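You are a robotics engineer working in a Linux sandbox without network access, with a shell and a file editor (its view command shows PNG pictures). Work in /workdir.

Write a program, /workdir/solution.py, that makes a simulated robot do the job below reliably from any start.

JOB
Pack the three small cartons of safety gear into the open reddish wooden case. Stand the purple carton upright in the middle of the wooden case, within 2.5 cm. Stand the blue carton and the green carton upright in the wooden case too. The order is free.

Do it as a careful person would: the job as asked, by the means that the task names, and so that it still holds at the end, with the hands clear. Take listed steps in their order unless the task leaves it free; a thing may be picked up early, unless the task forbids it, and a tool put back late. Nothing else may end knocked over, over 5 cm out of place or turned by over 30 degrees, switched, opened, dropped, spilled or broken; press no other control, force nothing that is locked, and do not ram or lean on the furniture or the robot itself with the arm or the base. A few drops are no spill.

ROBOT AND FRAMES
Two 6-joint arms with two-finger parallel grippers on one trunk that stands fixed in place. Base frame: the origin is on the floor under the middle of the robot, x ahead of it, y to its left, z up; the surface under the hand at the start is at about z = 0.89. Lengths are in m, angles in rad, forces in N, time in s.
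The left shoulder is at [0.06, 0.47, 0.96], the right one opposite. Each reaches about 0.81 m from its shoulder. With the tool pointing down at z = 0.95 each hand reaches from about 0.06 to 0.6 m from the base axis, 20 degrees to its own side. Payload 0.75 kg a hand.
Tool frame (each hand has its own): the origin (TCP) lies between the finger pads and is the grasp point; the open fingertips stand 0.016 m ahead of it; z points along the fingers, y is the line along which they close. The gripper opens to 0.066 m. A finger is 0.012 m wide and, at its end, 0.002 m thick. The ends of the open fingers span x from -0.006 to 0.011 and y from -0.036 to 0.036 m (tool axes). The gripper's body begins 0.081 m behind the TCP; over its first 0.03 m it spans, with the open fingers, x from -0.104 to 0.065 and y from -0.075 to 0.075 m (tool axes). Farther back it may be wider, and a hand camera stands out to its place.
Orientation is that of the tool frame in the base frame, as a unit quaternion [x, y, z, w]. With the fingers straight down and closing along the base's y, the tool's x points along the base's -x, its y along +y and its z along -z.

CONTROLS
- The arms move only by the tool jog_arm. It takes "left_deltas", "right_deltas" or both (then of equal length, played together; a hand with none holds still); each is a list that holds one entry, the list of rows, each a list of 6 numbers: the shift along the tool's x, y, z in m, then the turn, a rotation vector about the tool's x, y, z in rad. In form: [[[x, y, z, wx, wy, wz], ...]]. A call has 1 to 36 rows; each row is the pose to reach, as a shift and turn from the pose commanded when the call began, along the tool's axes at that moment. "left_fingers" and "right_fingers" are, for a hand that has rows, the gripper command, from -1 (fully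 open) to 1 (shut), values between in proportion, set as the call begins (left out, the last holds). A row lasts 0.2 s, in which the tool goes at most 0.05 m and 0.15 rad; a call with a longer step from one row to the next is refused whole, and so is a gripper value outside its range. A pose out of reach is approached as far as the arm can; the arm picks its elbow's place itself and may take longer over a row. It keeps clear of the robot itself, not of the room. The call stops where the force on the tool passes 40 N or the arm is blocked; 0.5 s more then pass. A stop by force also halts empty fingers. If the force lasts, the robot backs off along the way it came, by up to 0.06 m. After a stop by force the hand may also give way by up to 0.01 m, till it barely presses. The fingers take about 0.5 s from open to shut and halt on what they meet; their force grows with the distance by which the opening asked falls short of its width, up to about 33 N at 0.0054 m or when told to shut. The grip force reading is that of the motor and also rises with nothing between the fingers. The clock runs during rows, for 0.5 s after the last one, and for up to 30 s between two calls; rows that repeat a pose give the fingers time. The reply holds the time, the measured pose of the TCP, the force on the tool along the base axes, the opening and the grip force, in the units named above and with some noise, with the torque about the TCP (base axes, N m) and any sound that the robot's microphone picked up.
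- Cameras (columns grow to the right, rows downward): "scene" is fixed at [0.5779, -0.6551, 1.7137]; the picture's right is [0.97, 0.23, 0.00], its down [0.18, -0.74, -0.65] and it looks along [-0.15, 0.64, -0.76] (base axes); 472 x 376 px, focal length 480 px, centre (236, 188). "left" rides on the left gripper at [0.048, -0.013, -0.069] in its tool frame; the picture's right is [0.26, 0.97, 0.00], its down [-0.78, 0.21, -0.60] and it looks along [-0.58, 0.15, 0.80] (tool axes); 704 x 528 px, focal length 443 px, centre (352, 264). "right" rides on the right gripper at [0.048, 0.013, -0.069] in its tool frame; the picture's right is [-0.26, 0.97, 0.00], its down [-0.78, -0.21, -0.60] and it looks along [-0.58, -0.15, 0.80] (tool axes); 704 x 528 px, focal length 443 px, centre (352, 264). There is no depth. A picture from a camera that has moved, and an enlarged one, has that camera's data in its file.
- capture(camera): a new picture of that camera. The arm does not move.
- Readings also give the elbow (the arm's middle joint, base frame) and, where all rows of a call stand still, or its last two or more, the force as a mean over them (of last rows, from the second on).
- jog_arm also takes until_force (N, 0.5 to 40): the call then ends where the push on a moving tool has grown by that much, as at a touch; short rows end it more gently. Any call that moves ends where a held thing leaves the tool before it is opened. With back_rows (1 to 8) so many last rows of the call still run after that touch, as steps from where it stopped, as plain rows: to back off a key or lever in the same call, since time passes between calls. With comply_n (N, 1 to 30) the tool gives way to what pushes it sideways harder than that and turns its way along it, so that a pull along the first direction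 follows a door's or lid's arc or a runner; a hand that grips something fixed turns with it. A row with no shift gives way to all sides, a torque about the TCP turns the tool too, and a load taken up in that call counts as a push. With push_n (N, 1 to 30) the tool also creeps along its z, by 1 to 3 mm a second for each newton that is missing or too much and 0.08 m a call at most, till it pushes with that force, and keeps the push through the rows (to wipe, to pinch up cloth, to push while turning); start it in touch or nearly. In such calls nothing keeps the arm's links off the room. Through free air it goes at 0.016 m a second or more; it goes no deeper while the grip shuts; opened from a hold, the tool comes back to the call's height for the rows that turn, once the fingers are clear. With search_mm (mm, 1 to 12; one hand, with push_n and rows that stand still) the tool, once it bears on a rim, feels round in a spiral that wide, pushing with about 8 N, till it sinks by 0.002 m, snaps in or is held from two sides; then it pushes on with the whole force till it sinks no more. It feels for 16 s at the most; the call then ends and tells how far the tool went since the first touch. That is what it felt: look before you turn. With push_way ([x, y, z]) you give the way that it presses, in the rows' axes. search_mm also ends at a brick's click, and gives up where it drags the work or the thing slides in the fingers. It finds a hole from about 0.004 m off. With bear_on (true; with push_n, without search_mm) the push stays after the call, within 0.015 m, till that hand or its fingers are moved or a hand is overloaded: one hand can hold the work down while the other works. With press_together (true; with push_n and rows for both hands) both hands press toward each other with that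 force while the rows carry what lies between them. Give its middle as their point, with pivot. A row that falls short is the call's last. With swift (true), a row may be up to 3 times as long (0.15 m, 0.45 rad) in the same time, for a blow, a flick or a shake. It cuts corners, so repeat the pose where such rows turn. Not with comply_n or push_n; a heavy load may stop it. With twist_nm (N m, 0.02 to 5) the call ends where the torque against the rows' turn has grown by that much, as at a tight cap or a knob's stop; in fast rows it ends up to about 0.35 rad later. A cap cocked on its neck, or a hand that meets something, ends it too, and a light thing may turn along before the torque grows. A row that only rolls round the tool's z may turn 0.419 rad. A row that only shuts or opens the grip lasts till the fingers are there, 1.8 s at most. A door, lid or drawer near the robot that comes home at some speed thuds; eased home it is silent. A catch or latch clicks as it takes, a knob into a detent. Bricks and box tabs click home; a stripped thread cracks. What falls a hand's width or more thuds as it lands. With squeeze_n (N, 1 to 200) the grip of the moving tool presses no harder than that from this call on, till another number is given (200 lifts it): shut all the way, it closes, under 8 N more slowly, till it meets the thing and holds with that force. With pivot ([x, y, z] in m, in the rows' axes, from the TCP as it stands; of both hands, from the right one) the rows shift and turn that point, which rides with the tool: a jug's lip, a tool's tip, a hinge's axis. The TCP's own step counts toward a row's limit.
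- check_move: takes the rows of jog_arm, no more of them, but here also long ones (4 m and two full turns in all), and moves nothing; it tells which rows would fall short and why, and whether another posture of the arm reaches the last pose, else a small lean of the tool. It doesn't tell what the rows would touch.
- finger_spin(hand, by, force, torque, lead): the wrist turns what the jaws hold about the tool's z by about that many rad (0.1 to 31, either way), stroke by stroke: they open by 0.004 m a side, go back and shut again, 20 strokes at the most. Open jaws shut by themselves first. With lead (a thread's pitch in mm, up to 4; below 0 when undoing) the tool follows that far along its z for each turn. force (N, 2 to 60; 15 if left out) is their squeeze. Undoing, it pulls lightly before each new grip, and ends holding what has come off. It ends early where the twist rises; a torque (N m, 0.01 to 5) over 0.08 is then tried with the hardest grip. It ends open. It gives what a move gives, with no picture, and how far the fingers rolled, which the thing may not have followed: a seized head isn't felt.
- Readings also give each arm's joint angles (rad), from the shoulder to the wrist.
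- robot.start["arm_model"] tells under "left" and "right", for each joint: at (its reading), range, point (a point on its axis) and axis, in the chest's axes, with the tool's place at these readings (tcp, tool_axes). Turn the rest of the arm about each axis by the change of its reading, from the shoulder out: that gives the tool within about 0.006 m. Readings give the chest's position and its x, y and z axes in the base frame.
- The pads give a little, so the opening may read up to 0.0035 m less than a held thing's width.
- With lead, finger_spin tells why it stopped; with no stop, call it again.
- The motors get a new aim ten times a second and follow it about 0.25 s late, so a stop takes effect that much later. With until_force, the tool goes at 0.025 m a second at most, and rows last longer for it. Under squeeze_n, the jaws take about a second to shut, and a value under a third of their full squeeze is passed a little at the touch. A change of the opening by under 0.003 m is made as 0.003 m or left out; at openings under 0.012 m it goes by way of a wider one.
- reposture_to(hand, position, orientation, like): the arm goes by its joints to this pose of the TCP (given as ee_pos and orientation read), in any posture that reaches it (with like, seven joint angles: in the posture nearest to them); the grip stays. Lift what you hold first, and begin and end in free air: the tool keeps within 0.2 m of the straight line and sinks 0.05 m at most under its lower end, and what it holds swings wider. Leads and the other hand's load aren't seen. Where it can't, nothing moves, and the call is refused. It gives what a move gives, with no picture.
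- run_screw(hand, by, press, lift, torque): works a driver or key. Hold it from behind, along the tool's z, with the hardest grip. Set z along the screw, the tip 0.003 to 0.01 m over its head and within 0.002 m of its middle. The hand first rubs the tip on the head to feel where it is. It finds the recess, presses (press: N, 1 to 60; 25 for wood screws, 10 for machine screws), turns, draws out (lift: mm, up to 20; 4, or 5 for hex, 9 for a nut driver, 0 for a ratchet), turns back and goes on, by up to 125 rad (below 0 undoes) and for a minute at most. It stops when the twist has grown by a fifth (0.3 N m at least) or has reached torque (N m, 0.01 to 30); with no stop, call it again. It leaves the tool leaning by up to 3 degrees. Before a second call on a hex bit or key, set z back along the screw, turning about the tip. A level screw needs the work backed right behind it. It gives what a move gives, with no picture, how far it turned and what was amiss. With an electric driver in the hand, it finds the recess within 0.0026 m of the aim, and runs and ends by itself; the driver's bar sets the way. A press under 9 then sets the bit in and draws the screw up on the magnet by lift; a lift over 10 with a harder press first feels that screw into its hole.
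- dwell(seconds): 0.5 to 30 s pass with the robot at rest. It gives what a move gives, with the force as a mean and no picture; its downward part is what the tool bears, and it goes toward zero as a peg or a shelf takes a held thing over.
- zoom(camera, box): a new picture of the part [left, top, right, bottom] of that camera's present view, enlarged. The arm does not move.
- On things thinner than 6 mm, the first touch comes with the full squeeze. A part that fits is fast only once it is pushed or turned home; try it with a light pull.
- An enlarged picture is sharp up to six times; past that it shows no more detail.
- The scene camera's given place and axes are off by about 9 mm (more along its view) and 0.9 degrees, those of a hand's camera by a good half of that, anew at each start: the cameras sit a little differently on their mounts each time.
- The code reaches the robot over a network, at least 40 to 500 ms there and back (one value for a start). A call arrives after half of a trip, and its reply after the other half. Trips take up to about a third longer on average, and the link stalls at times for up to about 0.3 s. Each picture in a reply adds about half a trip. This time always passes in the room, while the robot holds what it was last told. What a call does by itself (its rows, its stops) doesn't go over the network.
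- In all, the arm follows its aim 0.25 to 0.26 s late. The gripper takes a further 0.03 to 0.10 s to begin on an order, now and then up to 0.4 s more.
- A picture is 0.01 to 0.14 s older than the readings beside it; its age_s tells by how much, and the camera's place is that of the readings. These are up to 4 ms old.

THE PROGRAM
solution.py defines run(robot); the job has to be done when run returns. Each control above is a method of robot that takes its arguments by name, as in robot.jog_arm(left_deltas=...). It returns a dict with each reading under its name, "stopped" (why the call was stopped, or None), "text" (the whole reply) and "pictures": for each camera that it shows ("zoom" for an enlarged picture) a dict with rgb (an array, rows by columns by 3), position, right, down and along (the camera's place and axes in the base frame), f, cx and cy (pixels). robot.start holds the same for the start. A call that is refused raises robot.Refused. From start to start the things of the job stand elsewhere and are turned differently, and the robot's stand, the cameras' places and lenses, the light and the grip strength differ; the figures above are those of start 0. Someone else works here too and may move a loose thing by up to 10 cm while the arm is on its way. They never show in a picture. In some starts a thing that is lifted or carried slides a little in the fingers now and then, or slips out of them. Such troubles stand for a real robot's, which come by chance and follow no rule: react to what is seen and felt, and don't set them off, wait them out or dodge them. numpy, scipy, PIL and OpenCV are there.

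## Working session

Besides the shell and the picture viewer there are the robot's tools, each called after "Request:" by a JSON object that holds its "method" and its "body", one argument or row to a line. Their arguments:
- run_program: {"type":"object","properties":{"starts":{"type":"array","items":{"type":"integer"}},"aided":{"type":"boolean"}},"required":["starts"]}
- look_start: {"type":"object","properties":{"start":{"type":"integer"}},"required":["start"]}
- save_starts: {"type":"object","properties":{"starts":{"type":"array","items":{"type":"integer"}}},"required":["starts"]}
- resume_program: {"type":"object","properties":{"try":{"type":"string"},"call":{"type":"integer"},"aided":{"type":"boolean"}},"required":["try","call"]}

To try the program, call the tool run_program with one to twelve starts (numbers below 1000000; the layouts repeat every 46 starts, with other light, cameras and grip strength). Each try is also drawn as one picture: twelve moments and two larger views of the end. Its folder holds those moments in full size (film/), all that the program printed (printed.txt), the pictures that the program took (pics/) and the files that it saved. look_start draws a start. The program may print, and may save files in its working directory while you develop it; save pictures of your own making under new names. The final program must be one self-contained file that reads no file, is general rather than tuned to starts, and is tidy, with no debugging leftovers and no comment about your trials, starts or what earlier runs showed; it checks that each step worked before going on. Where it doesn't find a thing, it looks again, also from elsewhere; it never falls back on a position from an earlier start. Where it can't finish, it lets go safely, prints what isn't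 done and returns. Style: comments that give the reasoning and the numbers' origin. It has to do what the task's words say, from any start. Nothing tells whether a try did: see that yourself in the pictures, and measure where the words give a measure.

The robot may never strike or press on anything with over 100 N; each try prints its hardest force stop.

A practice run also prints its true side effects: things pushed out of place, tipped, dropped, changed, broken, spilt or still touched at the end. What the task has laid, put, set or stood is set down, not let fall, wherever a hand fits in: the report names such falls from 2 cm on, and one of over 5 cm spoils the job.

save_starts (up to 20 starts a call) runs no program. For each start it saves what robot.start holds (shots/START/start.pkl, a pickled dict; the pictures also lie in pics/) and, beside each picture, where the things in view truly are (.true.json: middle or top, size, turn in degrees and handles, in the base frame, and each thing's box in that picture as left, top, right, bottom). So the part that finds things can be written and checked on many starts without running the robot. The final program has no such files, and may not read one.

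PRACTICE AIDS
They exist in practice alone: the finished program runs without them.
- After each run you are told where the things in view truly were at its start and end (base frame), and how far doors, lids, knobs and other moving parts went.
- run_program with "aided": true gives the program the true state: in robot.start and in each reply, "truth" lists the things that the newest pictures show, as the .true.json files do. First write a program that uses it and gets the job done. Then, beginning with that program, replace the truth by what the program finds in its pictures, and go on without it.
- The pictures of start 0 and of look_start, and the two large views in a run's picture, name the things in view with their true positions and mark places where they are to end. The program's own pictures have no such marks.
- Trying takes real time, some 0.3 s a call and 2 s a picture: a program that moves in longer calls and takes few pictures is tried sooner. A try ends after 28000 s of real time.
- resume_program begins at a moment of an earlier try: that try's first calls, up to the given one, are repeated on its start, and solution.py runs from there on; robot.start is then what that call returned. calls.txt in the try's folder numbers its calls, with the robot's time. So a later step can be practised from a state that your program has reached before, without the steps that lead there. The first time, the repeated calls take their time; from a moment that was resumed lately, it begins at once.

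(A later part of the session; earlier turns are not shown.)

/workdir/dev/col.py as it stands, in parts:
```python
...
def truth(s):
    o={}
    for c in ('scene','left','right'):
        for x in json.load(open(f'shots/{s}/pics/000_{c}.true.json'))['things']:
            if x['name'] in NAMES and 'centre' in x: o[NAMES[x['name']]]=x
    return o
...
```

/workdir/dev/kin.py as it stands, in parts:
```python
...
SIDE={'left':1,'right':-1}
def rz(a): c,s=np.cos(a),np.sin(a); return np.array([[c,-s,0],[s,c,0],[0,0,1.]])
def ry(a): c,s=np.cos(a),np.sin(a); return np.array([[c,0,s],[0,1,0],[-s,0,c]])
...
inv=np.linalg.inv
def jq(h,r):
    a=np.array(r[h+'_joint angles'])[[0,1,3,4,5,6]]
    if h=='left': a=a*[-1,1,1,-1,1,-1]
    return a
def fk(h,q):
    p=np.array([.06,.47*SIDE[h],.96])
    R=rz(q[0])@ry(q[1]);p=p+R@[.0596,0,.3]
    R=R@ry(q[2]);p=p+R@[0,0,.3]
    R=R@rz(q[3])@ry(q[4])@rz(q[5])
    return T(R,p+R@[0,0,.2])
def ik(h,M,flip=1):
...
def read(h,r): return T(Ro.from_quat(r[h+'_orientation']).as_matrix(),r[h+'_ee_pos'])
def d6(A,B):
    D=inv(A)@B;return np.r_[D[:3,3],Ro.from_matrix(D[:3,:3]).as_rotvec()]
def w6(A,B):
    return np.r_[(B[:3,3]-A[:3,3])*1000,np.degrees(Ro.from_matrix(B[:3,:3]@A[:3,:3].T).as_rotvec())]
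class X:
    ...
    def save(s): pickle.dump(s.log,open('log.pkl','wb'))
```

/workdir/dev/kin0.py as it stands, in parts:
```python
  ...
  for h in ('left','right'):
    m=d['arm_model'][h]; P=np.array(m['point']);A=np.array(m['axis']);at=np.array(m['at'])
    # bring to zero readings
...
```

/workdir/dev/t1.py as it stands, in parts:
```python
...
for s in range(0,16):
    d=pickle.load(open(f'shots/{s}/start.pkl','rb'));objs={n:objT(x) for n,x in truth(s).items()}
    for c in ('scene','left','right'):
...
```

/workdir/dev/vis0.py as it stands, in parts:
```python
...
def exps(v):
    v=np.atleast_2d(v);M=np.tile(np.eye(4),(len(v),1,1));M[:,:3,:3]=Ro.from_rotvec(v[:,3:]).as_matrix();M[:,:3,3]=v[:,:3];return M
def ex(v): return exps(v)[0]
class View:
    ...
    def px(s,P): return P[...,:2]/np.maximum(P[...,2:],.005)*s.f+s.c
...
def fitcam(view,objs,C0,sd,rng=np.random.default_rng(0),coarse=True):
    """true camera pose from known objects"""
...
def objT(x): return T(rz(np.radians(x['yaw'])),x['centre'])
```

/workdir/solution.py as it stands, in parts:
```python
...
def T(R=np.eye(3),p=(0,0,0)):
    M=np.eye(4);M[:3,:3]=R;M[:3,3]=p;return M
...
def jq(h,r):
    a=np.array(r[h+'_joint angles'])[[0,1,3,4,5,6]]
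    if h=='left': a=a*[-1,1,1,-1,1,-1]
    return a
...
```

```bash
cd /workdir; cat > dev/t2.py <<'E'
import sys;sys.path.insert(0,'dev')
from vis0 import *
from col import truth
from PIL import Image
for run in sys.argv[1:]:
    s=int(run.split('start')[1]);log=pickle.load(open(run+'/log.pkl','rb'));objs={n:objT(x) for n,x in truth(s).items()}
    out=[];last=prev=None
    for name,r,cmd in log:
        if 'left_ee_pos' in r: prev=last;last=r
        for h in SIDE:
            if h in r.get('pictures',{}):
                V=View(r['pictures'][h]);o=fitcam(V,objs,V.pose,np.array([.012]*3+[.05]*3))
                if o is None: continue
                C=V.pose@ex(o[0]);q=jq(h,last)
                if o[4]>.7 and o[1][:3].max()<.003:
                    out.append(dict(h=h,q=q,C=C,N=V.pose,sd=o[1],qc=ik(h,cmd[h]),R=read(h,last),qp=jq(h,prev or last)))
                    print(h,np.degrees(q).round(),np.degrees(q-jq(h,prev or last)).round(),w6(V.pose,C).round(1),round(o[4],2))
    pickle.dump(out,open(run+'/cal.pkl','wb'));print(inv(out[0]['R'])@out[0]['N'],inv(out[1]['R'])@out[1]['N'])
E
python3 dev/t2.py runs/006_start0 runs/006_start3 runs/006_start22
```

```text
left [-62.  27.  47.  -0. 106. -62.] [0. 0. 0. 0. 0. 0.] [ 3.5  8.   4.3 -0.3  2.4  0.5] 0.98
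right [38. -4. 91.  0. 94. 38.] [0. 0. 0. 0. 0. 0.] [-2.5  2.4  1.7  3.   2.1 -2.8] 0.87
left [-49. -12.  97. -30.  62.  47.] [-45.   7.   2. -29. -44.  51.] [ 3.4  6.1  1.2 -0.6  3.   0.3] 0.89
left [-49. -10.  98. -30.  62.  46.] [-3. -0. -3.  3. -3.  3.] [ 3.   5.5  1.9 -0.9  3.   0.2] 0.86
left [-47.  11.  67. -21.  71.  35.] [  2.  21. -31.   9.   9. -11.] [ 3.9  6.5 -0.2 -1.   2.8 -0.2] 0.91
left [-22.  -4.  86. -14.  86.  47.] [ 25. -15.  20.   7.  15.  12.] [ 3.2  4.2 -0.1 -2.2  2.2  0.4] 0.95
left [-22.  32.  48. -36.  82.  63.] [  0.  36. -39. -21.  -4.  16.] [ 2.7  6.3  2.7 -1.6  2.4 -0.2] 0.87
left [-22.  34.  48. -36.  81.  63.] [-3. -1.  4. -3.  2.  4.] [ 5.3  6.   1.2 -1.7  2.3 -0. ] 0.86
left [-53.  16.  68.  11.  81. -34.] [-31. -19.  21.  47.  -0. -98.] [ 4.5  8.   1.4 -1.2  2.9  0.7] 1.0
left [-12.  13.  68. -28.  83.  58.] [ 41.  -2.  -1. -39.   3.  92.] [ 1.9  3.7  0.7 -1.9  2.3  0.3] 0.95
left [-31. -14. 107. -14.  53.  23.] [-19. -27.  40.  14. -30. -34.] [ 4.1  5.4  0.8 -1.9  2.7  0.7] 0.94
left [-32. -14. 109. -14.  53.  23.] [ 3. -1. -2. -3. -3. -3.] [ 1.7  5.4 -0.8 -1.8  2.7  0.7] 0.98
[[ 0.2564 -0.7758 -0.5765  0.048 ]
 [ 0.9666  0.2047  0.1543 -0.0125]
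 [-0.0017 -0.5968  0.8024 -0.0692]
 [ 0.      0.      0.      1.    ]] [[-0.2564 -0.7748 -0.5778  0.0475]
 [ 0.9666 -0.2071 -0.1511  0.0134]
 [-0.0026 -0.5973  0.802  -0.0696]
 [ 0.      0.      0.      1.    ]]
left [-50.   7.  69.  -0. 105. -50.] [0. 0. 0. 0. 0. 0.] [6.5 9.3 4.5 3.2 2.3 1.2] 0.94
right [ 61.  20.  59.   0. 102.  61.] [0. 0. 0. 0. 0. 0.] [-1.1  3.3 -3.3 -0.1  0.1 -1.5] 0.96
left [-42. -10.  87. -12.  94.  52.] [-38.   9.  -8. -12. -11.  56.] [9.1 6.6 3.6 2.7 2.3 0.6] 0.96
left [-42.  -8.  86. -12.  94.  52.] [-3. -0.  2. -3. -3. -3.] [9.2 7.  3.5 2.7 2.3 0.6] 0.99
left [-23.  -6.  87. -14.  86.  46.] [19.  2.  1. -1. -8. -6.] [5.7 4.7 3.  1.6 3.  0.6] 0.97
left [-16.  -8.  98. -24.  85.  77.] [  6.  -2.  11. -10.  -0.  30.] [6.6 3.9 3.3 1.2 3.  0. ] 0.97
left [-31. -21. 103. -15.  85.  49.] [-15. -13.   6.   9.  -0. -27.] [7.9 7.1 2.5 2.1 2.8 0.4] 0.97
left [-31. -21. 104. -15.  86.  49.] [ 3. -1. -2.  3. -3.  4.] [7.7 6.9 2.9 2.1 2.8 0.4] 0.96
left [-56.  17.  65. -12.  99. -82.] [ -25.   38.  -39.    3.   13. -131.] [4.7 8.4 3.4 3.6 1.8 0.6] 0.77
left [-64.  17.  65.  14.  91. -61.] [-8.  0. -0. 26. -8. 21.] [6.6 9.8 1.9 3.2 1.6 2.1] 0.82
left [-32. -13. 107. -13.  53.  22.] [ 31. -31.  43. -27. -38.  83.] [ 5.8  8.1 -0.2  1.6  3.3  0.4] 0.94
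left [-32. -13. 108. -13.  52.  23.] [-3. -0. -3.  3.  3. -3.] [5.6 7.7 0.1 1.7 3.4 0.4] 0.9
left [-51.  17.  61.   5.  93. -32.] [-20.  31. -47.  18.  41. -55.] [ 6.6 10.5  3.6  2.8  2.2  1.5] 0.93
left [-44. -16. 106. -18.  71.  44.] [  8. -33.  45. -23. -23.  76.] [8.3 8.4 1.6 2.6 2.6 0.3] 0.93
left [-66.  -9.  97.  17.  77. -52.] [-22.   7.  -9.  36.   6. -96.] [ 7.  11.4  0.6  3.1  1.4  2.2] 0.89
left [-67.  -9.  96.  18.  77. -53.] [ 3.  2.  3. -3.  3. -3.] [ 7.1 11.6  0.1  3.   1.4  2.3] 0.92
[[ 0.2576 -0.7765 -0.575   0.0479]
 [ 0.9662  0.2076  0.1525 -0.0125]
 [ 0.001  -0.5949  0.8038 -0.0693]
 [ 0.      0.      0.      1.    ]] [[-0.2549 -0.7777 -0.5746  0.0466]
 [ 0.967  -0.2053 -0.1511  0.0122]
 [-0.0005 -0.5942  0.8044 -0.0698]
 [ 0.      0.      0.      1.    ]]
left [-60.  17.  64.  -0. 100. -60.] [0. 0. 0. 0. 0. 0.] [10.8 -3.3 -3.5  0.1 -0.5  3.6] 0.97
right [ 60.  12.  62.   0. 107.  60.] [0. 0. 0. 0. 0. 0.] [-5.5 -7.4  4.1  3.8  2.9  3.9] 0.89
left [-22.  -6.  87. -14.  86.  46.] [-18.  14.  -8. -13. -19.  50.] [-0.3 -8.7 -1.  -0.1  1.   3.3] 0.96
left [-22.  -6.  87. -14.  86.  46.] [-3.  3.  3.  3. -4.  3.] [ 0.5 -8.3 -1.  -0.3  1.1  3.2] 0.92
left [-16.  -8.  97. -24.  86.  76.] [ 5. -2. 11. -9. -0. 30.] [-4.6 -8.7  0.2  0.6  1.4  3.2] 0.89
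left [-31. -21. 103. -15.  86.  50.] [-15. -13.   6.   9.  -0. -27.] [-2.  -8.8 -1.3  0.2  1.   3.3] 0.93
left [-63.  15.  66.  14.  90. -60.] [ -33.   36.  -37.   29.    5. -110.] [11.2 -4.2 -0.5 -0.9 -0.4  3.5] 0.98
left [-64.  18.  65.  15.  91. -61.] [ 3.  0. -3.  3. -3.  3.] [10.8 -5.3 -1.7 -0.6 -0.6  3.5] 0.96
left [-52.  18.  61.   5.  93. -33.] [ 12.  -0.  -4. -10.   2.  28.] [ 8.1 -7.6 -2.6 -0.1 -0.4  3.5] 0.96
left [-11.  16.  68. -48.  96.  86.] [ 41.  -2.   7. -53.   3. 119.] [-6.5 -8.   3.5  1.1  2.6  2.4] 0.89
left [-61.  15.  66.  11.  82. -29.] [ -50.   -1.   -2.   58.  -14. -114.] [ 7.5 -8.1 -1.  -0.9  0.1  3.2] 0.89
left [-62.  12.  66.  11.  82. -29.] [ 3.  2. -2.  3. -3. -3.] [ 7.3 -8.1 -0.5 -1.   0.2  3.2] 0.89
left [-69.  23.  58.  10.  76. -23.] [-7. 11. -9. -1. -6.  6.] [ 5.2 -9.2  0.4 -0.8  0.5  3. ] 0.95
left [-17.  20.  74. -50.  85.  88.] [ 52.  -3.  16. -60.   9. 112.] [-6.3 -7.6  3.6  1.1  2.7  2.2] 0.96
left [-43. -16. 105. -19.  71.  46.] [-26. -35.  31.  30. -14. -43.] [-3.5 -9.  -0.5  0.1  1.3  3.1] 0.93
left [-43. -17. 106. -19.  71.  45.] [-3.  3.  3.  3. -3. -3.] [-3.7 -8.8 -1.1 -0.   1.2  3.1] 0.91
left [-65.  27.  41.  -9.  97.  31.] [-21.  45. -64.   9.  26. -14.] [-3.8 -8.8 -0.7  0.4  0.8  3.4] 0.91
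left [-66.  -7.  96.  17.  78. -52.] [ -1. -34.  55.  27. -19. -83.] [ 8.8 -5.6 -0.3 -1.  -0.2  3. ] 0.89
[[ 0.2575 -0.7759 -0.5759  0.0479]
 [ 0.9663  0.2058  0.1549 -0.0129]
 [-0.0017 -0.5964  0.8027 -0.0692]
 [ 0.      0.      0.      1.    ]] [[-0.2544 -0.775  -0.5785  0.0478]
 [ 0.9671 -0.2047 -0.1511  0.0141]
 [-0.0013 -0.5979  0.8016 -0.0698]
 [ 0.      0.      0.      1.    ]]
```

```bash
cd /workdir; cat > dev/t3.py <<'E'
import sys;sys.path.insert(0,'dev')
from vis0 import *
from scipy.optimize import least_squares
def grav(h,q):
    # rough gravity torque: point masses
    def U(q):
        R1=rz(q[0])@ry(q[1]);e=R1@[.0596,0,.3];R2=R1@ry(q[2]);w=e+R2@[0,0,.3];z=(R2@rz(q[3])@ry(q[4]))[:,2]
        return 9.8*(.8*e[2]*.7+.9*(e[2]+w[2])/2+.8*(w+.08*z)[2])
    return np.array([-(U(q+d*1e-5)-U(q))/1e-5 for d in np.eye(6)])
for run in sys.argv[1:]:
  for h in SIDE:
    D=[d for d in pickle.load(open(run+'/cal.pkl','rb')) if d['h']==h]
    if len(D)<6: continue
    Mn=inv(D[0]['R'])@D[0]['N']
    for flex in (0,1):
        def errs(x):
            return np.array([d6(fk(h,d['q']+x[:6]+flex*x[12:18]*grav(h,d['q']))@Mn@ex(x[6:12]),d['C']) for d in D])
        def res(x):
            return np.r_[(errs(x)/[np.hypot(d['sd'],[.0005]*3+[.002]*3) for d in D]).ravel(),x[:6]/.04,x[6:9]/.004,x[9:12]/.007,x[12:]/[.01,.003,.005,.02,.02,.02]]
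        o=least_squares(res,np.zeros(18),x_scale=.01,loss='soft_l1');e=errs(o.x)
        print(run,h,len(D),'off',np.degrees(o.x[:6]).round(1),'mount',(o.x[6:9]*1000).round(1),np.degrees(o.x[9:12]).round(1),'flex',np.degrees(o.x[12:]).round(2),'rms',(e[:,:3].std(0)*1000).round(1),np.degrees(e[:,3:].std(0)).round(2))
E
python3 dev/t3.py runs/006_start0 runs/006_start3 runs/006_start22
```

```text
runs/006_start0 left 11 off [ 1.1 -0.1  0.7 -2.3  0.8 -0.1] mount [ 3.7  3.7 -0.2] [ 0.1 -0.6 -0.4] flex [0. 0. 0. 0. 0. 0.] rms [0.9 0.8 1.5] [0.14 0.1  0.09]
runs/006_start0 left 11 off [ 1.1 -0.2  0.2 -2.3  0.8 -0.1] mount [ 3.7  3.8 -0.1] [ 0.  -0.6 -0.4] flex [0.   0.01 0.12 0.22 0.08 0.  ] rms [0.9 0.8 1.5] [0.13 0.1  0.09]
runs/006_start3 left 15 off [ 1.   1.2 -1.1  0.2  3.5 -0.3] mount [ 5.7  3.6 -0.7] [-0.1  0.2  0.1] flex [0. 0. 0. 0. 0. 0.] rms [1.6 1.4 2. ] [0.12 0.15 0.17]
runs/006_start3 left 15 off [ 1.1  1.7 -2.3  0.1  3.6 -0.2] mount [ 4.9  2.7 -0.9] [-0.   0.2  0.1] flex [ 0.   -0.08  0.24 -0.76 -0.44  0.  ] rms [1.7 1.2 1.4] [0.18 0.21 0.2 ]
runs/006_start22 left 17 off [-0.  -0.1  0.2  0.6 -0.1 -3.4] mount [-4.1  4.2  7. ] [-0.1 -0.1 -0.2] flex [0. 0. 0. 0. 0. 0.] rms [0.6 0.7 0.4] [0.08 0.13 0.11]
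runs/006_start22 left 17 off [-0.   0.  -0.2  0.6 -0.2 -3.4] mount [-4.2  4.1  6.7] [-0.1 -0.1 -0.1] flex [ 0.   -0.02  0.12 -0.42 -0.27  0.  ] rms [0.6 0.6 0.4] [0.09 0.13 0.11]
```

```bash
cd /workdir; python3 -c "
from PIL import Image;import numpy as np
fs=['runs/005_start0/pics/%03d_right.png'%k for k in (35,38,40,18)]
ims=[(255*(np.array(Image.open(f))/255.)**.5).astype(np.uint8) for f in fs]
Image.fromarray(np.vstack([np.hstack(ims[:2]),np.hstack(ims[2:])])).save('dev/a.png')"; pip list 2>/dev/null | head -30
```

```text
(no output)
```

View /workdir/dev/a.png

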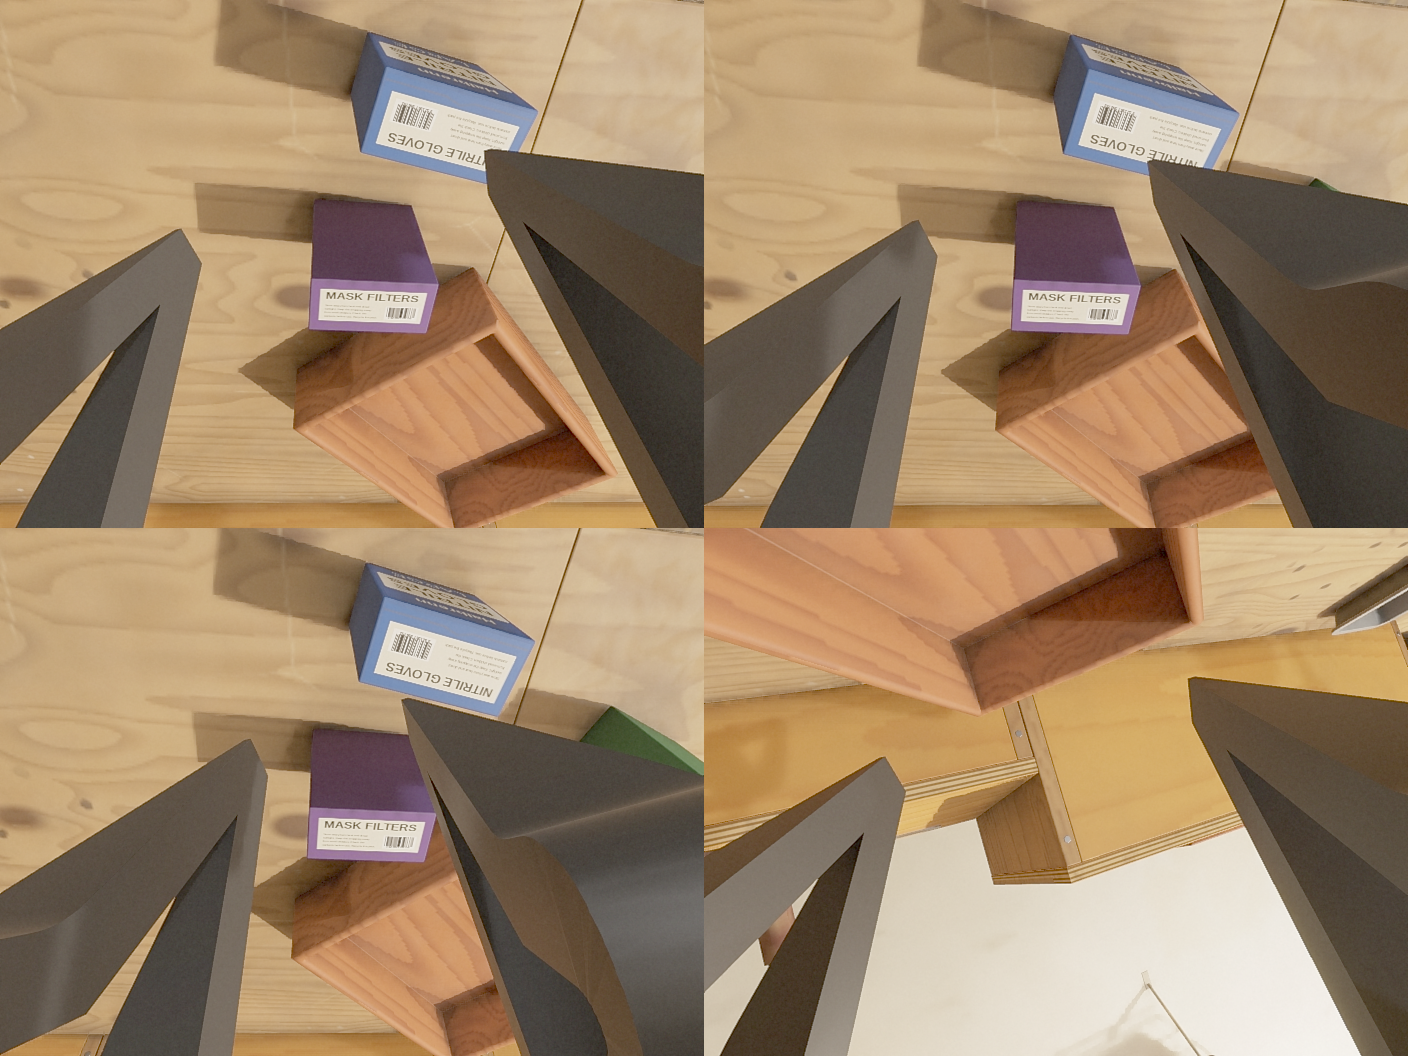

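```bash
cd /workdir; cat > dev/fing.py <<'E'
import sys;sys.path.insert(0,'dev')
from vis0 import *
from scipy.optimize import least_squares
from scipy.sparse import lil_matrix
from PIL import Image
rng=np.random.default_rng(0)
def edges(g,w):
    zt,x0,x1,t0,X0,X1,t1,yi=g;out=[];zb=-.04
    for s in (1,-1):
        y=w/2
        out+=[([x1,s*(y+t0),zt],[X1,s*(y+t1),zb]),([x1,s*y,zt],[x0,s*y,zt]),([x0,s*y,zt],[X0,s*(y+yi),zb])]
    return np.array(out)
ts=[np.linspace(.03,.55,14),np.linspace(.2,.8,5),np.linspace(.03,.85,20)]*2
ID=np.concatenate([[k]*len(t) for k,t in enumerate(ts)]);TT=np.concatenate(ts)[:,None]
def pts(g,w):
    e=edges(g,w)[ID];return e[:,0]+(e[:,1]-e[:,0])*TT,e[:,1]-e[:,0]
def pr(V,Mi,P): return V.px(P@np.swapaxes(Mi[...,:3,:3],-1,-2)+Mi[...,None,:3,3])
def normals(V,Mi,g,w):
    P,D=pts(g,w);u=pr(V,Mi,P);d=pr(V,Mi,P+.01*D)-u;n=d[:,::-1]*[1,-1];n/=np.linalg.norm(n,axis=1)[:,None]
    mid=pr(V,Mi,np.c_[np.zeros(len(P)),np.sign(P[:,1])*(w/2+.004),np.full(len(P),-.01)])
    return P,u,n*np.sign(((u-mid)*n).sum(1))[:,None]
def samp(I,u): return cv2.remap(I,u[...,0].astype(np.float32),u[...,1].astype(np.float32),cv2.INTER_LINEAR,borderMode=cv2.BORDER_REPLICATE)
items=[]
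for s in range(46):
    d=pickle.load(open(f'shots/{s}/start.pkl','rb'))
    for h in SIDE: items.append((f'{s}{h}',View(d['pictures'][h]),read(h,d),.066))
log=pickle.load(open('runs/005_start0/log.pkl','rb'))
for (n,r,c),(n0,r0,c0) in list(zip(log[1:],log))[-7::2][:2]: items.append(('0right',View(r['pictures']['right']),read('right',r0),r0['right_opening']))
keys=sorted(set(i[0] for i in items));print([i[3] for i in items[-2:]])
g=np.array([.016,-.003,.009,.002,-.018,.022,.018,0]);off={k:np.zeros(6) for k in keys}
for rnd in range(4):
    obs=[]
    for k,V,R,w in items:
        Mn=inv(R)@V.pose;Lg=np.log(V.rgb.max(2)+10)
        P,u,n=normals(V,inv(Mn@ex(off[k])),g,w)
        if rnd<2 and w>.06:
            B=cv2.GaussianBlur(Lg,(0,0),3);v=np.zeros(3);sd=np.ones(3)*.005
            for it in range(6):
                X_=v+rng.normal(size=(400,3))*sd;U=pr(V,inv(Mn@exps(np.c_[X_,X_*0])),P)
                sc=np.clip(samp(B,U+5*n)-samp(B,U-5*n),-.3,.8).sum(1);top=X_[np.argsort(-sc)[:30]];sd=np.sqrt(((top-v)**2).mean(0))*.8;v=top.mean(0)
            off[k]=np.r_[v,0,0,0];P,u,n=normals(V,inv(Mn@ex(off[k])),g,w)
        t=np.arange(-14,15.) if rnd<3 else np.arange(-6,7.);c=samp(cv2.GaussianBlur(V.rgb.max(2),(0,0),1),u[:,None]+n[:,None]*t[None,:,None]);G=c[:,2:]-c[:,:-2];j=G[:,1:-1].argmax(1)+1;i=np.arange(len(u))
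        o=t[1:-1][j]+.5*(G[i,j+1]-G[i,j-1])/np.maximum(2*G[i,j]-G[i,j-1]-G[i,j+1],1e-3);e=u+n*o[:,None]
        ok=(G[i,j]>10)&(e>5).all(1)&(e<[698,522]).all(1);obs.append((keys.index(k),V,Mn,w,e,n,ok))
    def res(x):
        g=x[:8];O=x[8:].reshape(-1,6);r=[]
        for k,V,Mn,w,e,n,ok in obs:
            E=edges(g,w);Mi=inv(Mn@ex(O[k]));a=pr(V,Mi,E[:,0])[ID];b=pr(V,Mi,E[:,0]+.3*(E[:,1]-E[:,0]))[ID];d=b-a;d/=np.linalg.norm(d,axis=1)[:,None]
            z=((e-a)[:,0]*d[:,1]-(e-a)[:,1]*d[:,0])*ok;r.append(np.sign(z)*np.sqrt(np.log1p(z*z)))
        return np.r_[np.concatenate(r),(O/([.004]*3+[.006]*3)).ravel()]
    x=np.r_[g,np.concatenate([off[k] for k in keys])];m=len(ID);S=lil_matrix((len(res(x)),len(x)))
    for i,o in enumerate(obs): S[i*m:(i+1)*m,:8]=1;S[i*m:(i+1)*m,8+6*o[0]:14+6*o[0]]=1
    for i in range(len(x)-8): S[len(obs)*m+i,8+i]=1
    o=least_squares(res,x,jac_sparsity=S,x_scale=.001,max_nfev=25);g=o.x[:8];O=o.x[8:].reshape(-1,6);off=dict(zip(keys,O))
    r=np.abs(o.fun[:len(obs)*m]).reshape(-1,m);print((g*1000).round(1),np.median(r[r>0]),(r>1.2).mean(),O.mean(0),O.std(0),[round(np.median(r[:,ID==k]),2) for k in range(6)])
for k in ('0left','3left','22left','0right'): print(k,off[k])
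ims=[]
for k,V,R,w in items[:7]+items[-2:]:
    im=V.rgb.astype(np.uint8).copy()
    for u in pr(V,inv(inv(R)@V.pose@ex(off[k])),pts(g,w)[0]): cv2.circle(im,tuple(int(round(a)) for a in u),2,(0,255,255),-1)
    ims.append(cv2.resize(im,(600,450)))
Image.fromarray(np.vstack([np.hstack(ims[i:i+3]) for i in range(0,9,3)])).save('dev/a.png')
E
time python3 dev/fing.py
```

```text
[0.05, 0.033]
[ 17.2  -2.4   7.5   2.1 -22.   19.5  25.7   5.2] 0.09606691004665183 0.04487179487179487 [ 0.0002 -0.0001 -0.      0.0003 -0.0003  0.0002] [0.0031 0.0033 0.0053 0.0042 0.004  0.0056] [np.float64(0.08), np.float64(0.08), np.float64(0.07), np.float64(0.08), np.float64(0.09), np.float64(0.07)]
[ 16.5  -2.2   7.6   2.3 -21.8  19.4  25.6   5.3] 0.09504639843442617 0.028368794326241134 [-0.     -0.      0.      0.0002 -0.0002  0.0002] [0.0032 0.0032 0.0055 0.0048 0.0046 0.0059] [np.float64(0.08), np.float64(0.1), np.float64(0.08), np.float64(0.09), np.float64(0.12), np.float64(0.08)]
[ 16.4  -2.2   7.6   2.2 -21.7  19.5  25.5   5.3] 0.08153543561460634 0.028368794326241134 [-0.0001 -0.      0.      0.0002 -0.0001  0.0001] [0.0032 0.0031 0.0056 0.0047 0.0044 0.0057] [np.float64(0.07), np.float64(0.09), np.float64(0.07), np.float64(0.08), np.float64(0.1), np.float64(0.07)]
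[ 16.4  -2.2   7.6   2.2 -21.7  19.5  25.5   5.2] 0.0800659831747339 0.008592471358428805 [-0.0001 -0.      0.      0.0002 -0.0001 -0.    ] [0.0031 0.0031 0.0056 0.0048 0.0044 0.0056] [np.float64(0.07), np.float64(0.09), np.float64(0.07), np.float64(0.07), np.float64(0.1), np.float64(0.07)]
0left [ 0.0011 -0.      0.0001 -0.0003 -0.0014 -0.0089]
3left [ 0.004   0.0027 -0.002  -0.002   0.0061  0.0035]
22left [-0.0033  0.0034  0.0079 -0.0058 -0.0071  0.001 ]
0right [ 0.003  -0.0021  0.0016  0.0098 -0.0033  0.0094]
real	0m27.243s
user	0m26.059s
sys	0m1.136s
```

View /workdir/dev/a.png

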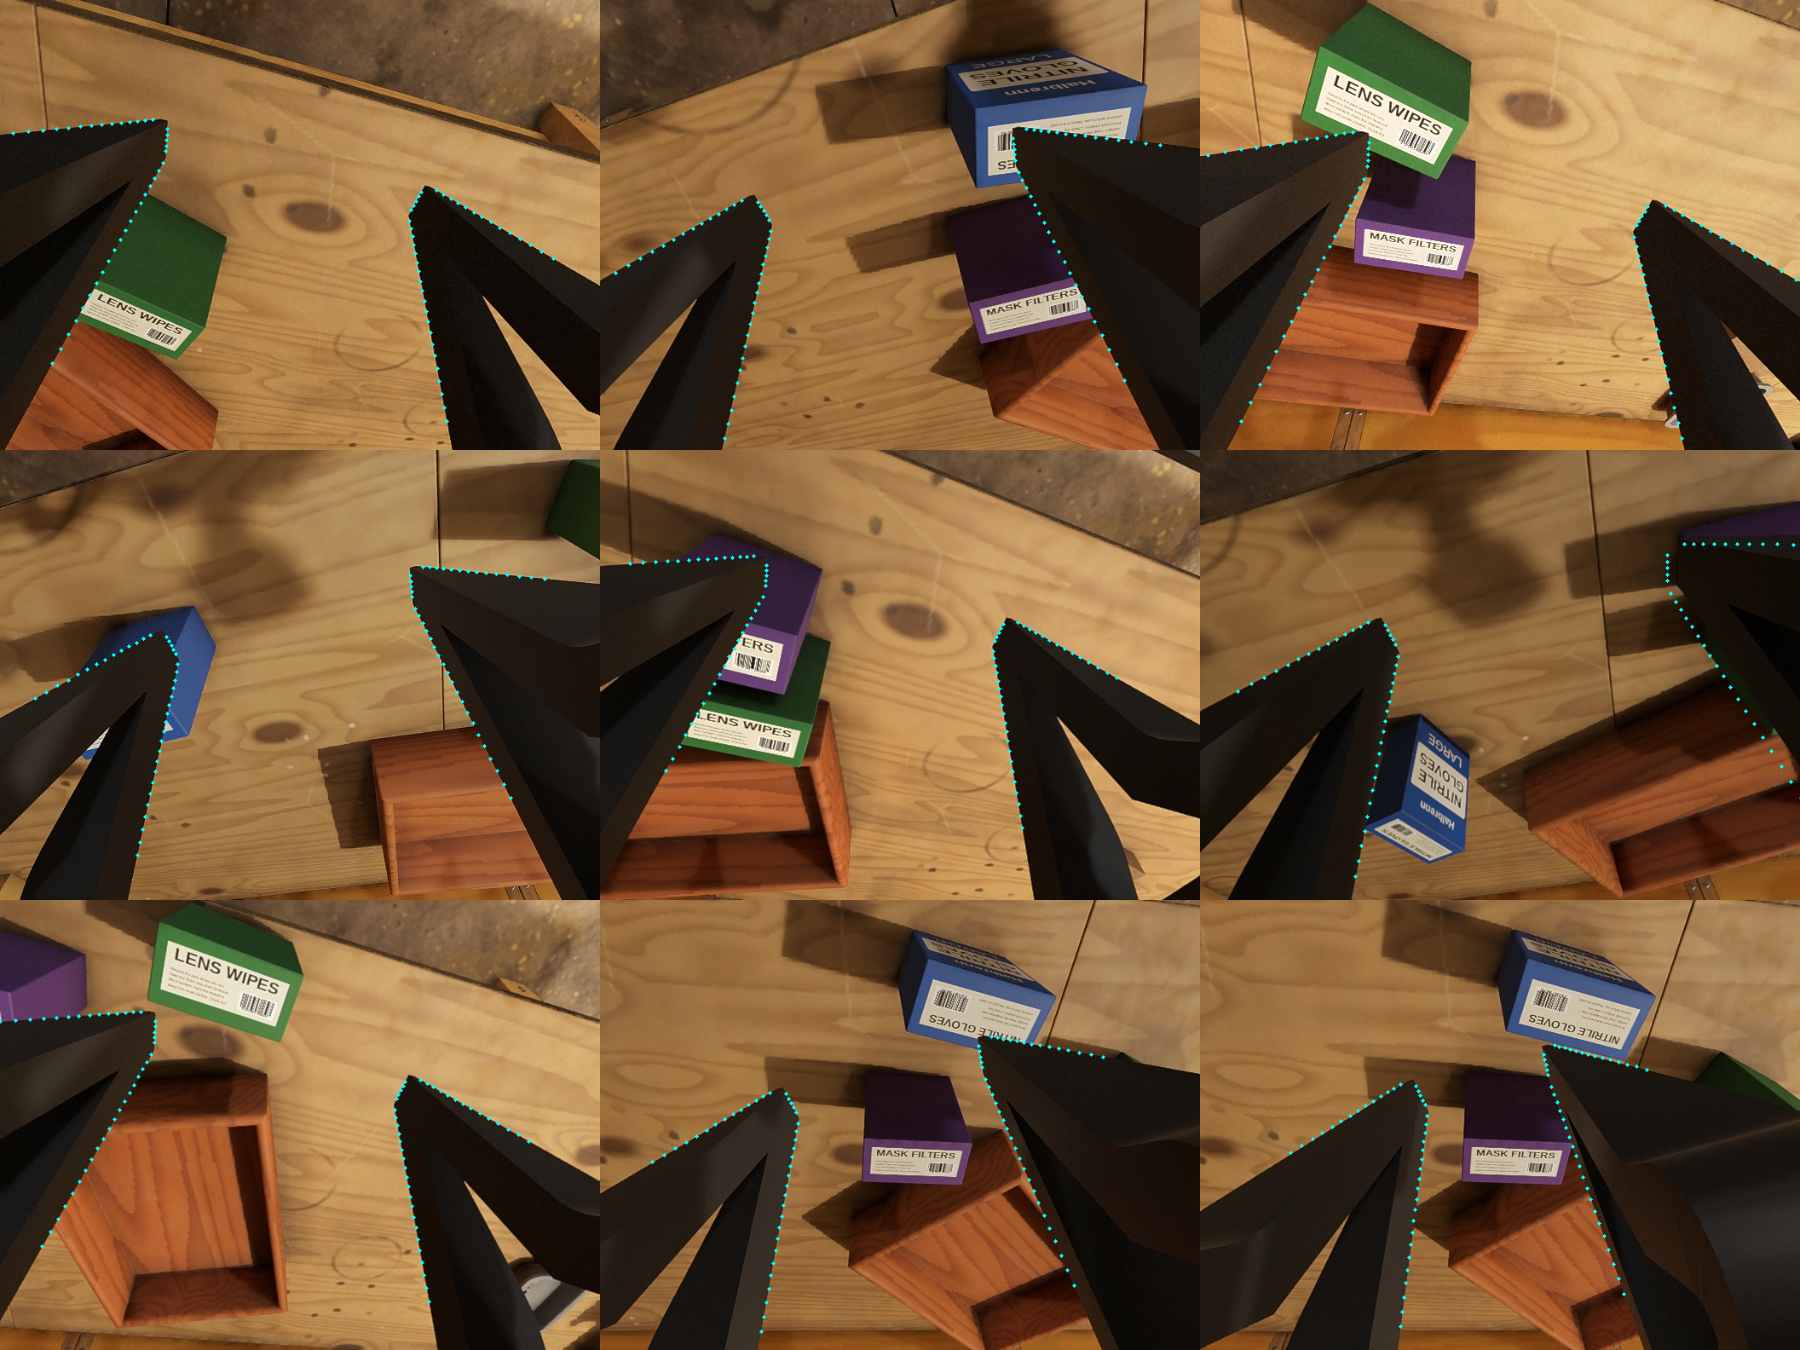

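```bash
mkdir -p /workdir/src; cd /workdir/src; cat > 1_geometry.py <<'E'
"""Pack three cartons upright into the wooden case, the purple one in its middle.

The readings are some degrees off, so the program keeps one estimate (a Kalman filter) of
the things' poses together with the errors of the joints and of the cameras, and feeds it
with the outlines of the cartons, the case and its own fingers. A small search picks the
order, the arm, the lean of the hand and the spot for each carton. Every step is checked in
a new picture, and the plan is made anew from what is seen.

Poses are 4 x 4 matrices in the base frame; lengths are in m and angles in rad.
"""
import itertools
from collections import namedtuple

import cv2
import numpy as np
from numpy.linalg import inv, norm
from scipy.spatial.transform import Rotation

# ---------------------------------------------------------------------------- the things

BENCH = 0.89                                # height of the work surface
CARTON = np.array([0.075, 0.040, 0.100])    # width, thickness, height; only 0.040 fits the jaws
CASE = np.array([0.200, 0.280, 0.070])      # outside measures
WALL = 0.010                                # thickness of the case's walls and floor
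FLOOR = BENCH + WALL
RIM = BENCH + CASE[2]
CARTONS = ("purple", "blue", "green")
THINGS = ("case",) + CARTONS
SIZE = {"case": CASE, **{name: CARTON for name in CARTONS}}

# ----------------------------------------------------------------------------- the robot

SIDE = {"left": 1, "right": -1}
# Link measures: robot.start["arm_model"] with every joint turned back to zero.
SHOULDER = {hand: np.array([0.06, 0.47 * side, 0.96]) for hand, side in SIDE.items()}
UPPER_ARM = np.array([0.0596, 0.0, 0.3])
FOREARM = 0.3
HAND = 0.2
# The stretched arm puts the wrist 0.606 from the shoulder. At 0.597 the elbow is still
# bent by 20 degrees, which leaves room for corrections.
REACH = 0.597
JAWS = 0.066
DEG = np.pi / 180


def shift(xyz):
    xyz = np.asarray(xyz, float)
    pose = np.tile(np.eye(4), xyz.shape[:-1] + (1, 1))
    pose[..., :3, 3] = xyz
    return pose


def turn(axis, angle):
    """Turn about the axis "x", "y" or "z"."""
    angle = np.asarray(angle, float)
    i, j = {"x": (1, 2), "y": (2, 0), "z": (0, 1)}[axis]
    pose = np.tile(np.eye(4), angle.shape + (1, 1))
    pose[..., i, i] = pose[..., j, j] = np.cos(angle)
    pose[..., j, i] = np.sin(angle)
    pose[..., i, j] = -np.sin(angle)
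    return pose


def to_pose(step):
    """Pose from a shift and a rotation vector, the form of jog_arm's rows."""
    step = np.asarray(step, float)
    pose = shift(step[..., :3])
    pose[..., :3, :3] = Rotation.from_rotvec(step[..., 3:]).as_matrix()
    return pose


def to_step(pose):
    spin = Rotation.from_matrix(pose[..., :3, :3]).as_rotvec()
    return np.concatenate([pose[..., :3, 3], spin], -1)


def apply(pose, points):
    return points @ np.swapaxes(pose[..., :3, :3], -1, -2) + pose[..., None, :3, 3]


def wrap(angle):
    return (angle + np.pi) % (2 * np.pi) - np.pi


def yaw_of(pose):
    """Heading of a carton or a hand, read from its y axis, which stays level in both."""
    return np.arctan2(-pose[..., 0, 1], pose[..., 1, 1])


def hand_pose(xyz, heading, lean):
    """Fingers down, then leant so that they point towards the heading; jaws close level."""
    return shift(xyz) @ turn("z", heading) @ turn("y", np.pi - lean)


def joints_of(hand, reply):
    """The six moving joints, with the left arm's mirrored ones signed like the right's."""
    side = -SIDE[hand]
    return np.array(reply[hand + "_joint angles"])[[0, 1, 3, 4, 5, 6]] * [side, 1, 1, side, 1, side]


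def forward(hand, q):
    q = np.moveaxis(np.asarray(q), -1, 0)
    return (shift(SHOULDER[hand]) @ turn("z", q[0]) @ turn("y", q[1]) @ shift(UPPER_ARM)
            @ turn("y", q[2]) @ shift([0, 0, FOREARM])
            @ turn("z", q[3]) @ turn("y", q[4]) @ turn("z", q[5]) @ shift([0, 0, HAND]))


def wrist_of(hand, pose):
    return pose[..., :3, 3] - HAND * pose[..., :3, 2] - SHOULDER[hand]


def inverse(hand, pose):
    """Joints for a pose, elbow up and wrist bent downward; too far gives a straight arm."""
    wrist = wrist_of(hand, pose)
    upper, crank = norm(UPPER_ARM), np.arctan2(UPPER_ARM[0], UPPER_ARM[2])
    cosine = ((wrist ** 2).sum(-1) - upper ** 2 - FOREARM ** 2) / (2 * upper * FOREARM)
    bend = np.arccos(np.clip(cosine, -1, 1))
    waist = np.arctan2(wrist[..., 1], wrist[..., 0])
    shoulder = (np.arctan2(norm(wrist[..., :2], axis=-1), wrist[..., 2]) - crank
                - np.arctan2(FOREARM * np.sin(bend), upper + FOREARM * np.cos(bend)))
    rest = turn("y", -(shoulder + bend + crank)) @ turn("z", -waist) @ pose
    return np.stack([waist, shoulder, bend + crank,
                     np.arctan2(rest[..., 1, 2], rest[..., 0, 2]),
                     np.arccos(np.clip(rest[..., 2, 2], -1, 1)),
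                     np.arctan2(rest[..., 2, 1], -rest[..., 2, 0])], -1)


def joint_room(q):
    """Least angle left to a joint's end. The ends are arm_model's, less 5 degrees for the
    joints' errors; the wrist also keeps from stretching, where its two rolls line up."""
    low = np.array([-120, -99, 20, -150, 10, -168]) * DEG
    high = np.array([120, 65, 165, 150, 121, 168]) * DEG
    return np.minimum(q - low, high - q).min(-1)


def within_reach(hand, pose):
    """The pose, drawn level towards the shoulder as far as it lies out of reach."""
    wrist = wrist_of(hand, pose)
    out = norm(wrist[..., :2], axis=-1, keepdims=True)
    excess = np.maximum(out - np.sqrt(np.maximum(REACH ** 2 - wrist[..., 2:] ** 2, 0.01)), 0)
    return shift(-wrist * [1, 1, 0] * excess / out) @ pose


def finger_section(z, opening):
    """Corners (low x, high x, inner y, outer y) of the finger on the +y side at this z.
    A finger is a wedge; the two sections were measured in the hand cameras' pictures."""
    tip = np.array([-0.0022, 0.0076, 0.0, 0.0022])          # at z = 0.0164
    root = np.array([-0.0217, 0.0195, 0.0052, 0.0255])      # at z = -0.040
    return tip + (root - tip) * (0.0164 - z) / 0.0564 + np.array([0, 0, 0.5, 0.5]) * opening


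def gripper_balls(opening):
    """The hand as balls (x, y, z, radius in the tool frame), within the stated spans."""
    balls = []
    for z in (0.016, 0.004, -0.008, -0.02, -0.035, -0.05, -0.065):
        low, high, _, outer = finger_section(z, opening)
        across = (low, high) if z > -0.01 else (low, (low + high) / 2, high)
        balls += [(x, side * outer, z, 0) for x in across for side in (1, -1)]
    balls += [(x, y, -0.094, 0.014) for x in (-0.022, 0.022)
              for y in (-0.064, -0.032, 0, 0.032, 0.064)]                   # the jaws' rail
    balls += [(0.054, y, -0.078, 0.012) for y in (-0.013, 0.013)]           # the camera
    balls += [(-0.075, 0, -0.1, 0.034)]                                     # block opposite it
    balls += [(0, 0, z, 0.036) for z in (-0.13, -0.165, -0.2)]              # the wrist
    return np.array(balls)


def case_walls(pose):
    """The four walls as (pose, size)."""
    walls = []
    for axis, side in itertools.product((0, 1), (1, -1)):
        size = CASE.copy()
        size[axis] = WALL
        walls.append((pose @ shift(side * (CASE - size) / 2), size))
    return walls


def in_case(case, xyz):
    return bool((np.abs(apply(inv(case), np.array([xyz]))[0, :2]) < CASE[:2] / 2 - WALL).all())


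def half_height(pose, size=CARTON):
    return np.abs(pose[..., 2, :3]) @ size / 2

E
cat > 2_vision.py <<'E'

# -------------------------------------------------------------------------------- seeing

def chroma(rgb):
    """Log ratios red/green and blue/green, which shade changes little, and log brightness.
    The 6 added to each channel keeps the grain of dark pixels from counting as colour."""
    level = np.log(rgb + np.float32(6))
    return level[..., 0] - level[..., 1], level[..., 2] - level[..., 1], level.mean(-1)


def tint(rgb, name):
    """Above zero where a colour is the thing's. Grey and plywood lie along a line from
    (0, 0) to (0.5, -0.9) in the two ratios; each bound runs between that line and the thing."""
    r, b, light = chroma(rgb)
    if name == "green":
        return -r - 0.25 * b - 0.15
    if name == "purple":
        return np.minimum(np.minimum(r + b - 0.38, b + 0.15), r - 0.2)
    if name == "blue":
        return np.minimum(np.minimum(b - r - 0.07, 0.5 - r - b), 0.15 - r)
    # Both woods redden in the shade, so the case's bound moves with the brightness.
    return np.minimum(r + 0.25 * b - 0.35 + 0.075 * (light - 3.9), -b - 0.15)


def box_edges():
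    """The unit box's twelve edges: both ends and the normals of the two faces that meet."""
    rows = []
    for axis, a, b in itertools.product(range(3), (1, -1), (1, -1)):
        one, two = a * np.eye(3)[(axis + 1) % 3], b * np.eye(3)[(axis + 2) % 3]
        along = np.cross(one, two)
        rows.append(((one + two - along) / 2, (one + two + along) / 2, one, two))
    return np.array(rows).transpose(1, 0, 2)


EDGE_FROM, EDGE_TO, FACE_A, FACE_B = box_edges()


def outline_signs(view, size):
    """Per edge: 0 unless just one of its faces is seen, else the sense in which it runs round
    the outline. A view is a thing's pose in the camera's frame."""
    eye = -np.einsum("...ij,...i->...j", view[..., :3, :3], view[..., :3, 3])
    return ((eye @ FACE_B.T > np.abs(FACE_B) @ size / 2).astype(int)
            - (eye @ FACE_A.T > np.abs(FACE_A) @ size / 2))


def blocked(points, boxes):
    """Which points (camera frame) lie behind one of the boxes (view, size)."""
    hit = np.zeros(len(points), bool)
    for view, size in boxes:
        back = inv(view)
        eye, ray = back[:3, 3], points @ back[:3, :3].T + 1e-9
        a, b = (-size / 2 - eye) / ray, (size / 2 - eye) / ray
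        enter, leave = np.minimum(a, b).max(1), np.maximum(a, b).min(1)
        hit |= (enter < leave) & (leave > 0) & (enter < 1 - 0.004 / norm(points, axis=1))
    return hit


def best_sample(score, spread, rng, rounds=8, count=250):
    """Cross-entropy search: the step that scores best, drawn at first with this covariance."""
    mean = np.zeros(6)
    for _ in range(rounds):
        steps = rng.multivariate_normal(mean, spread, count, check_valid="ignore")
        steps[0] = mean
        best = steps[np.argsort(-score(steps))[:count // 10]]
        spread = (best - mean).T @ (best - mean) / len(best) + 0.03 * spread
        mean = best.mean(0)
    return mean


class Match(namedtuple("Match", "points normals pixels weights")):
    """Model points, each with the outward normal and the pixel of the edge found for it."""

    def misses(self, picture, view):
        return ((picture.project(apply(view, self.points)) - self.pixels) * self.normals).sum(-1)

    def normal_equations(self, picture, view):
        miss = self.misses(picture, view)
        slope = (self.misses(picture, view @ to_pose(1e-5 * np.eye(6))) - miss) / 1e-5
        return (slope * self.weights) @ slope.T, (slope * self.weights) @ miss


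# view: the fitted pose. surprise: its squared distance from the expected one, in sigmas.
# agree: share of the outline in sight that lies on an edge. whole: share of all the outline
# that does. clash: share of the area that is plywood inside it, or its colour just outside.
Fit = namedtuple("Fit", "view match surprise agree whole clash")


class Picture:
    """One picture, with what is needed to lay a box's or the fingers' outline over it."""

    def __init__(self, shot):
        self.rgb = shot["rgb"].astype(np.float32)
        self.soft = cv2.GaussianBlur(self.rgb, (0, 0), 1.0)
        self.f = shot["f"]
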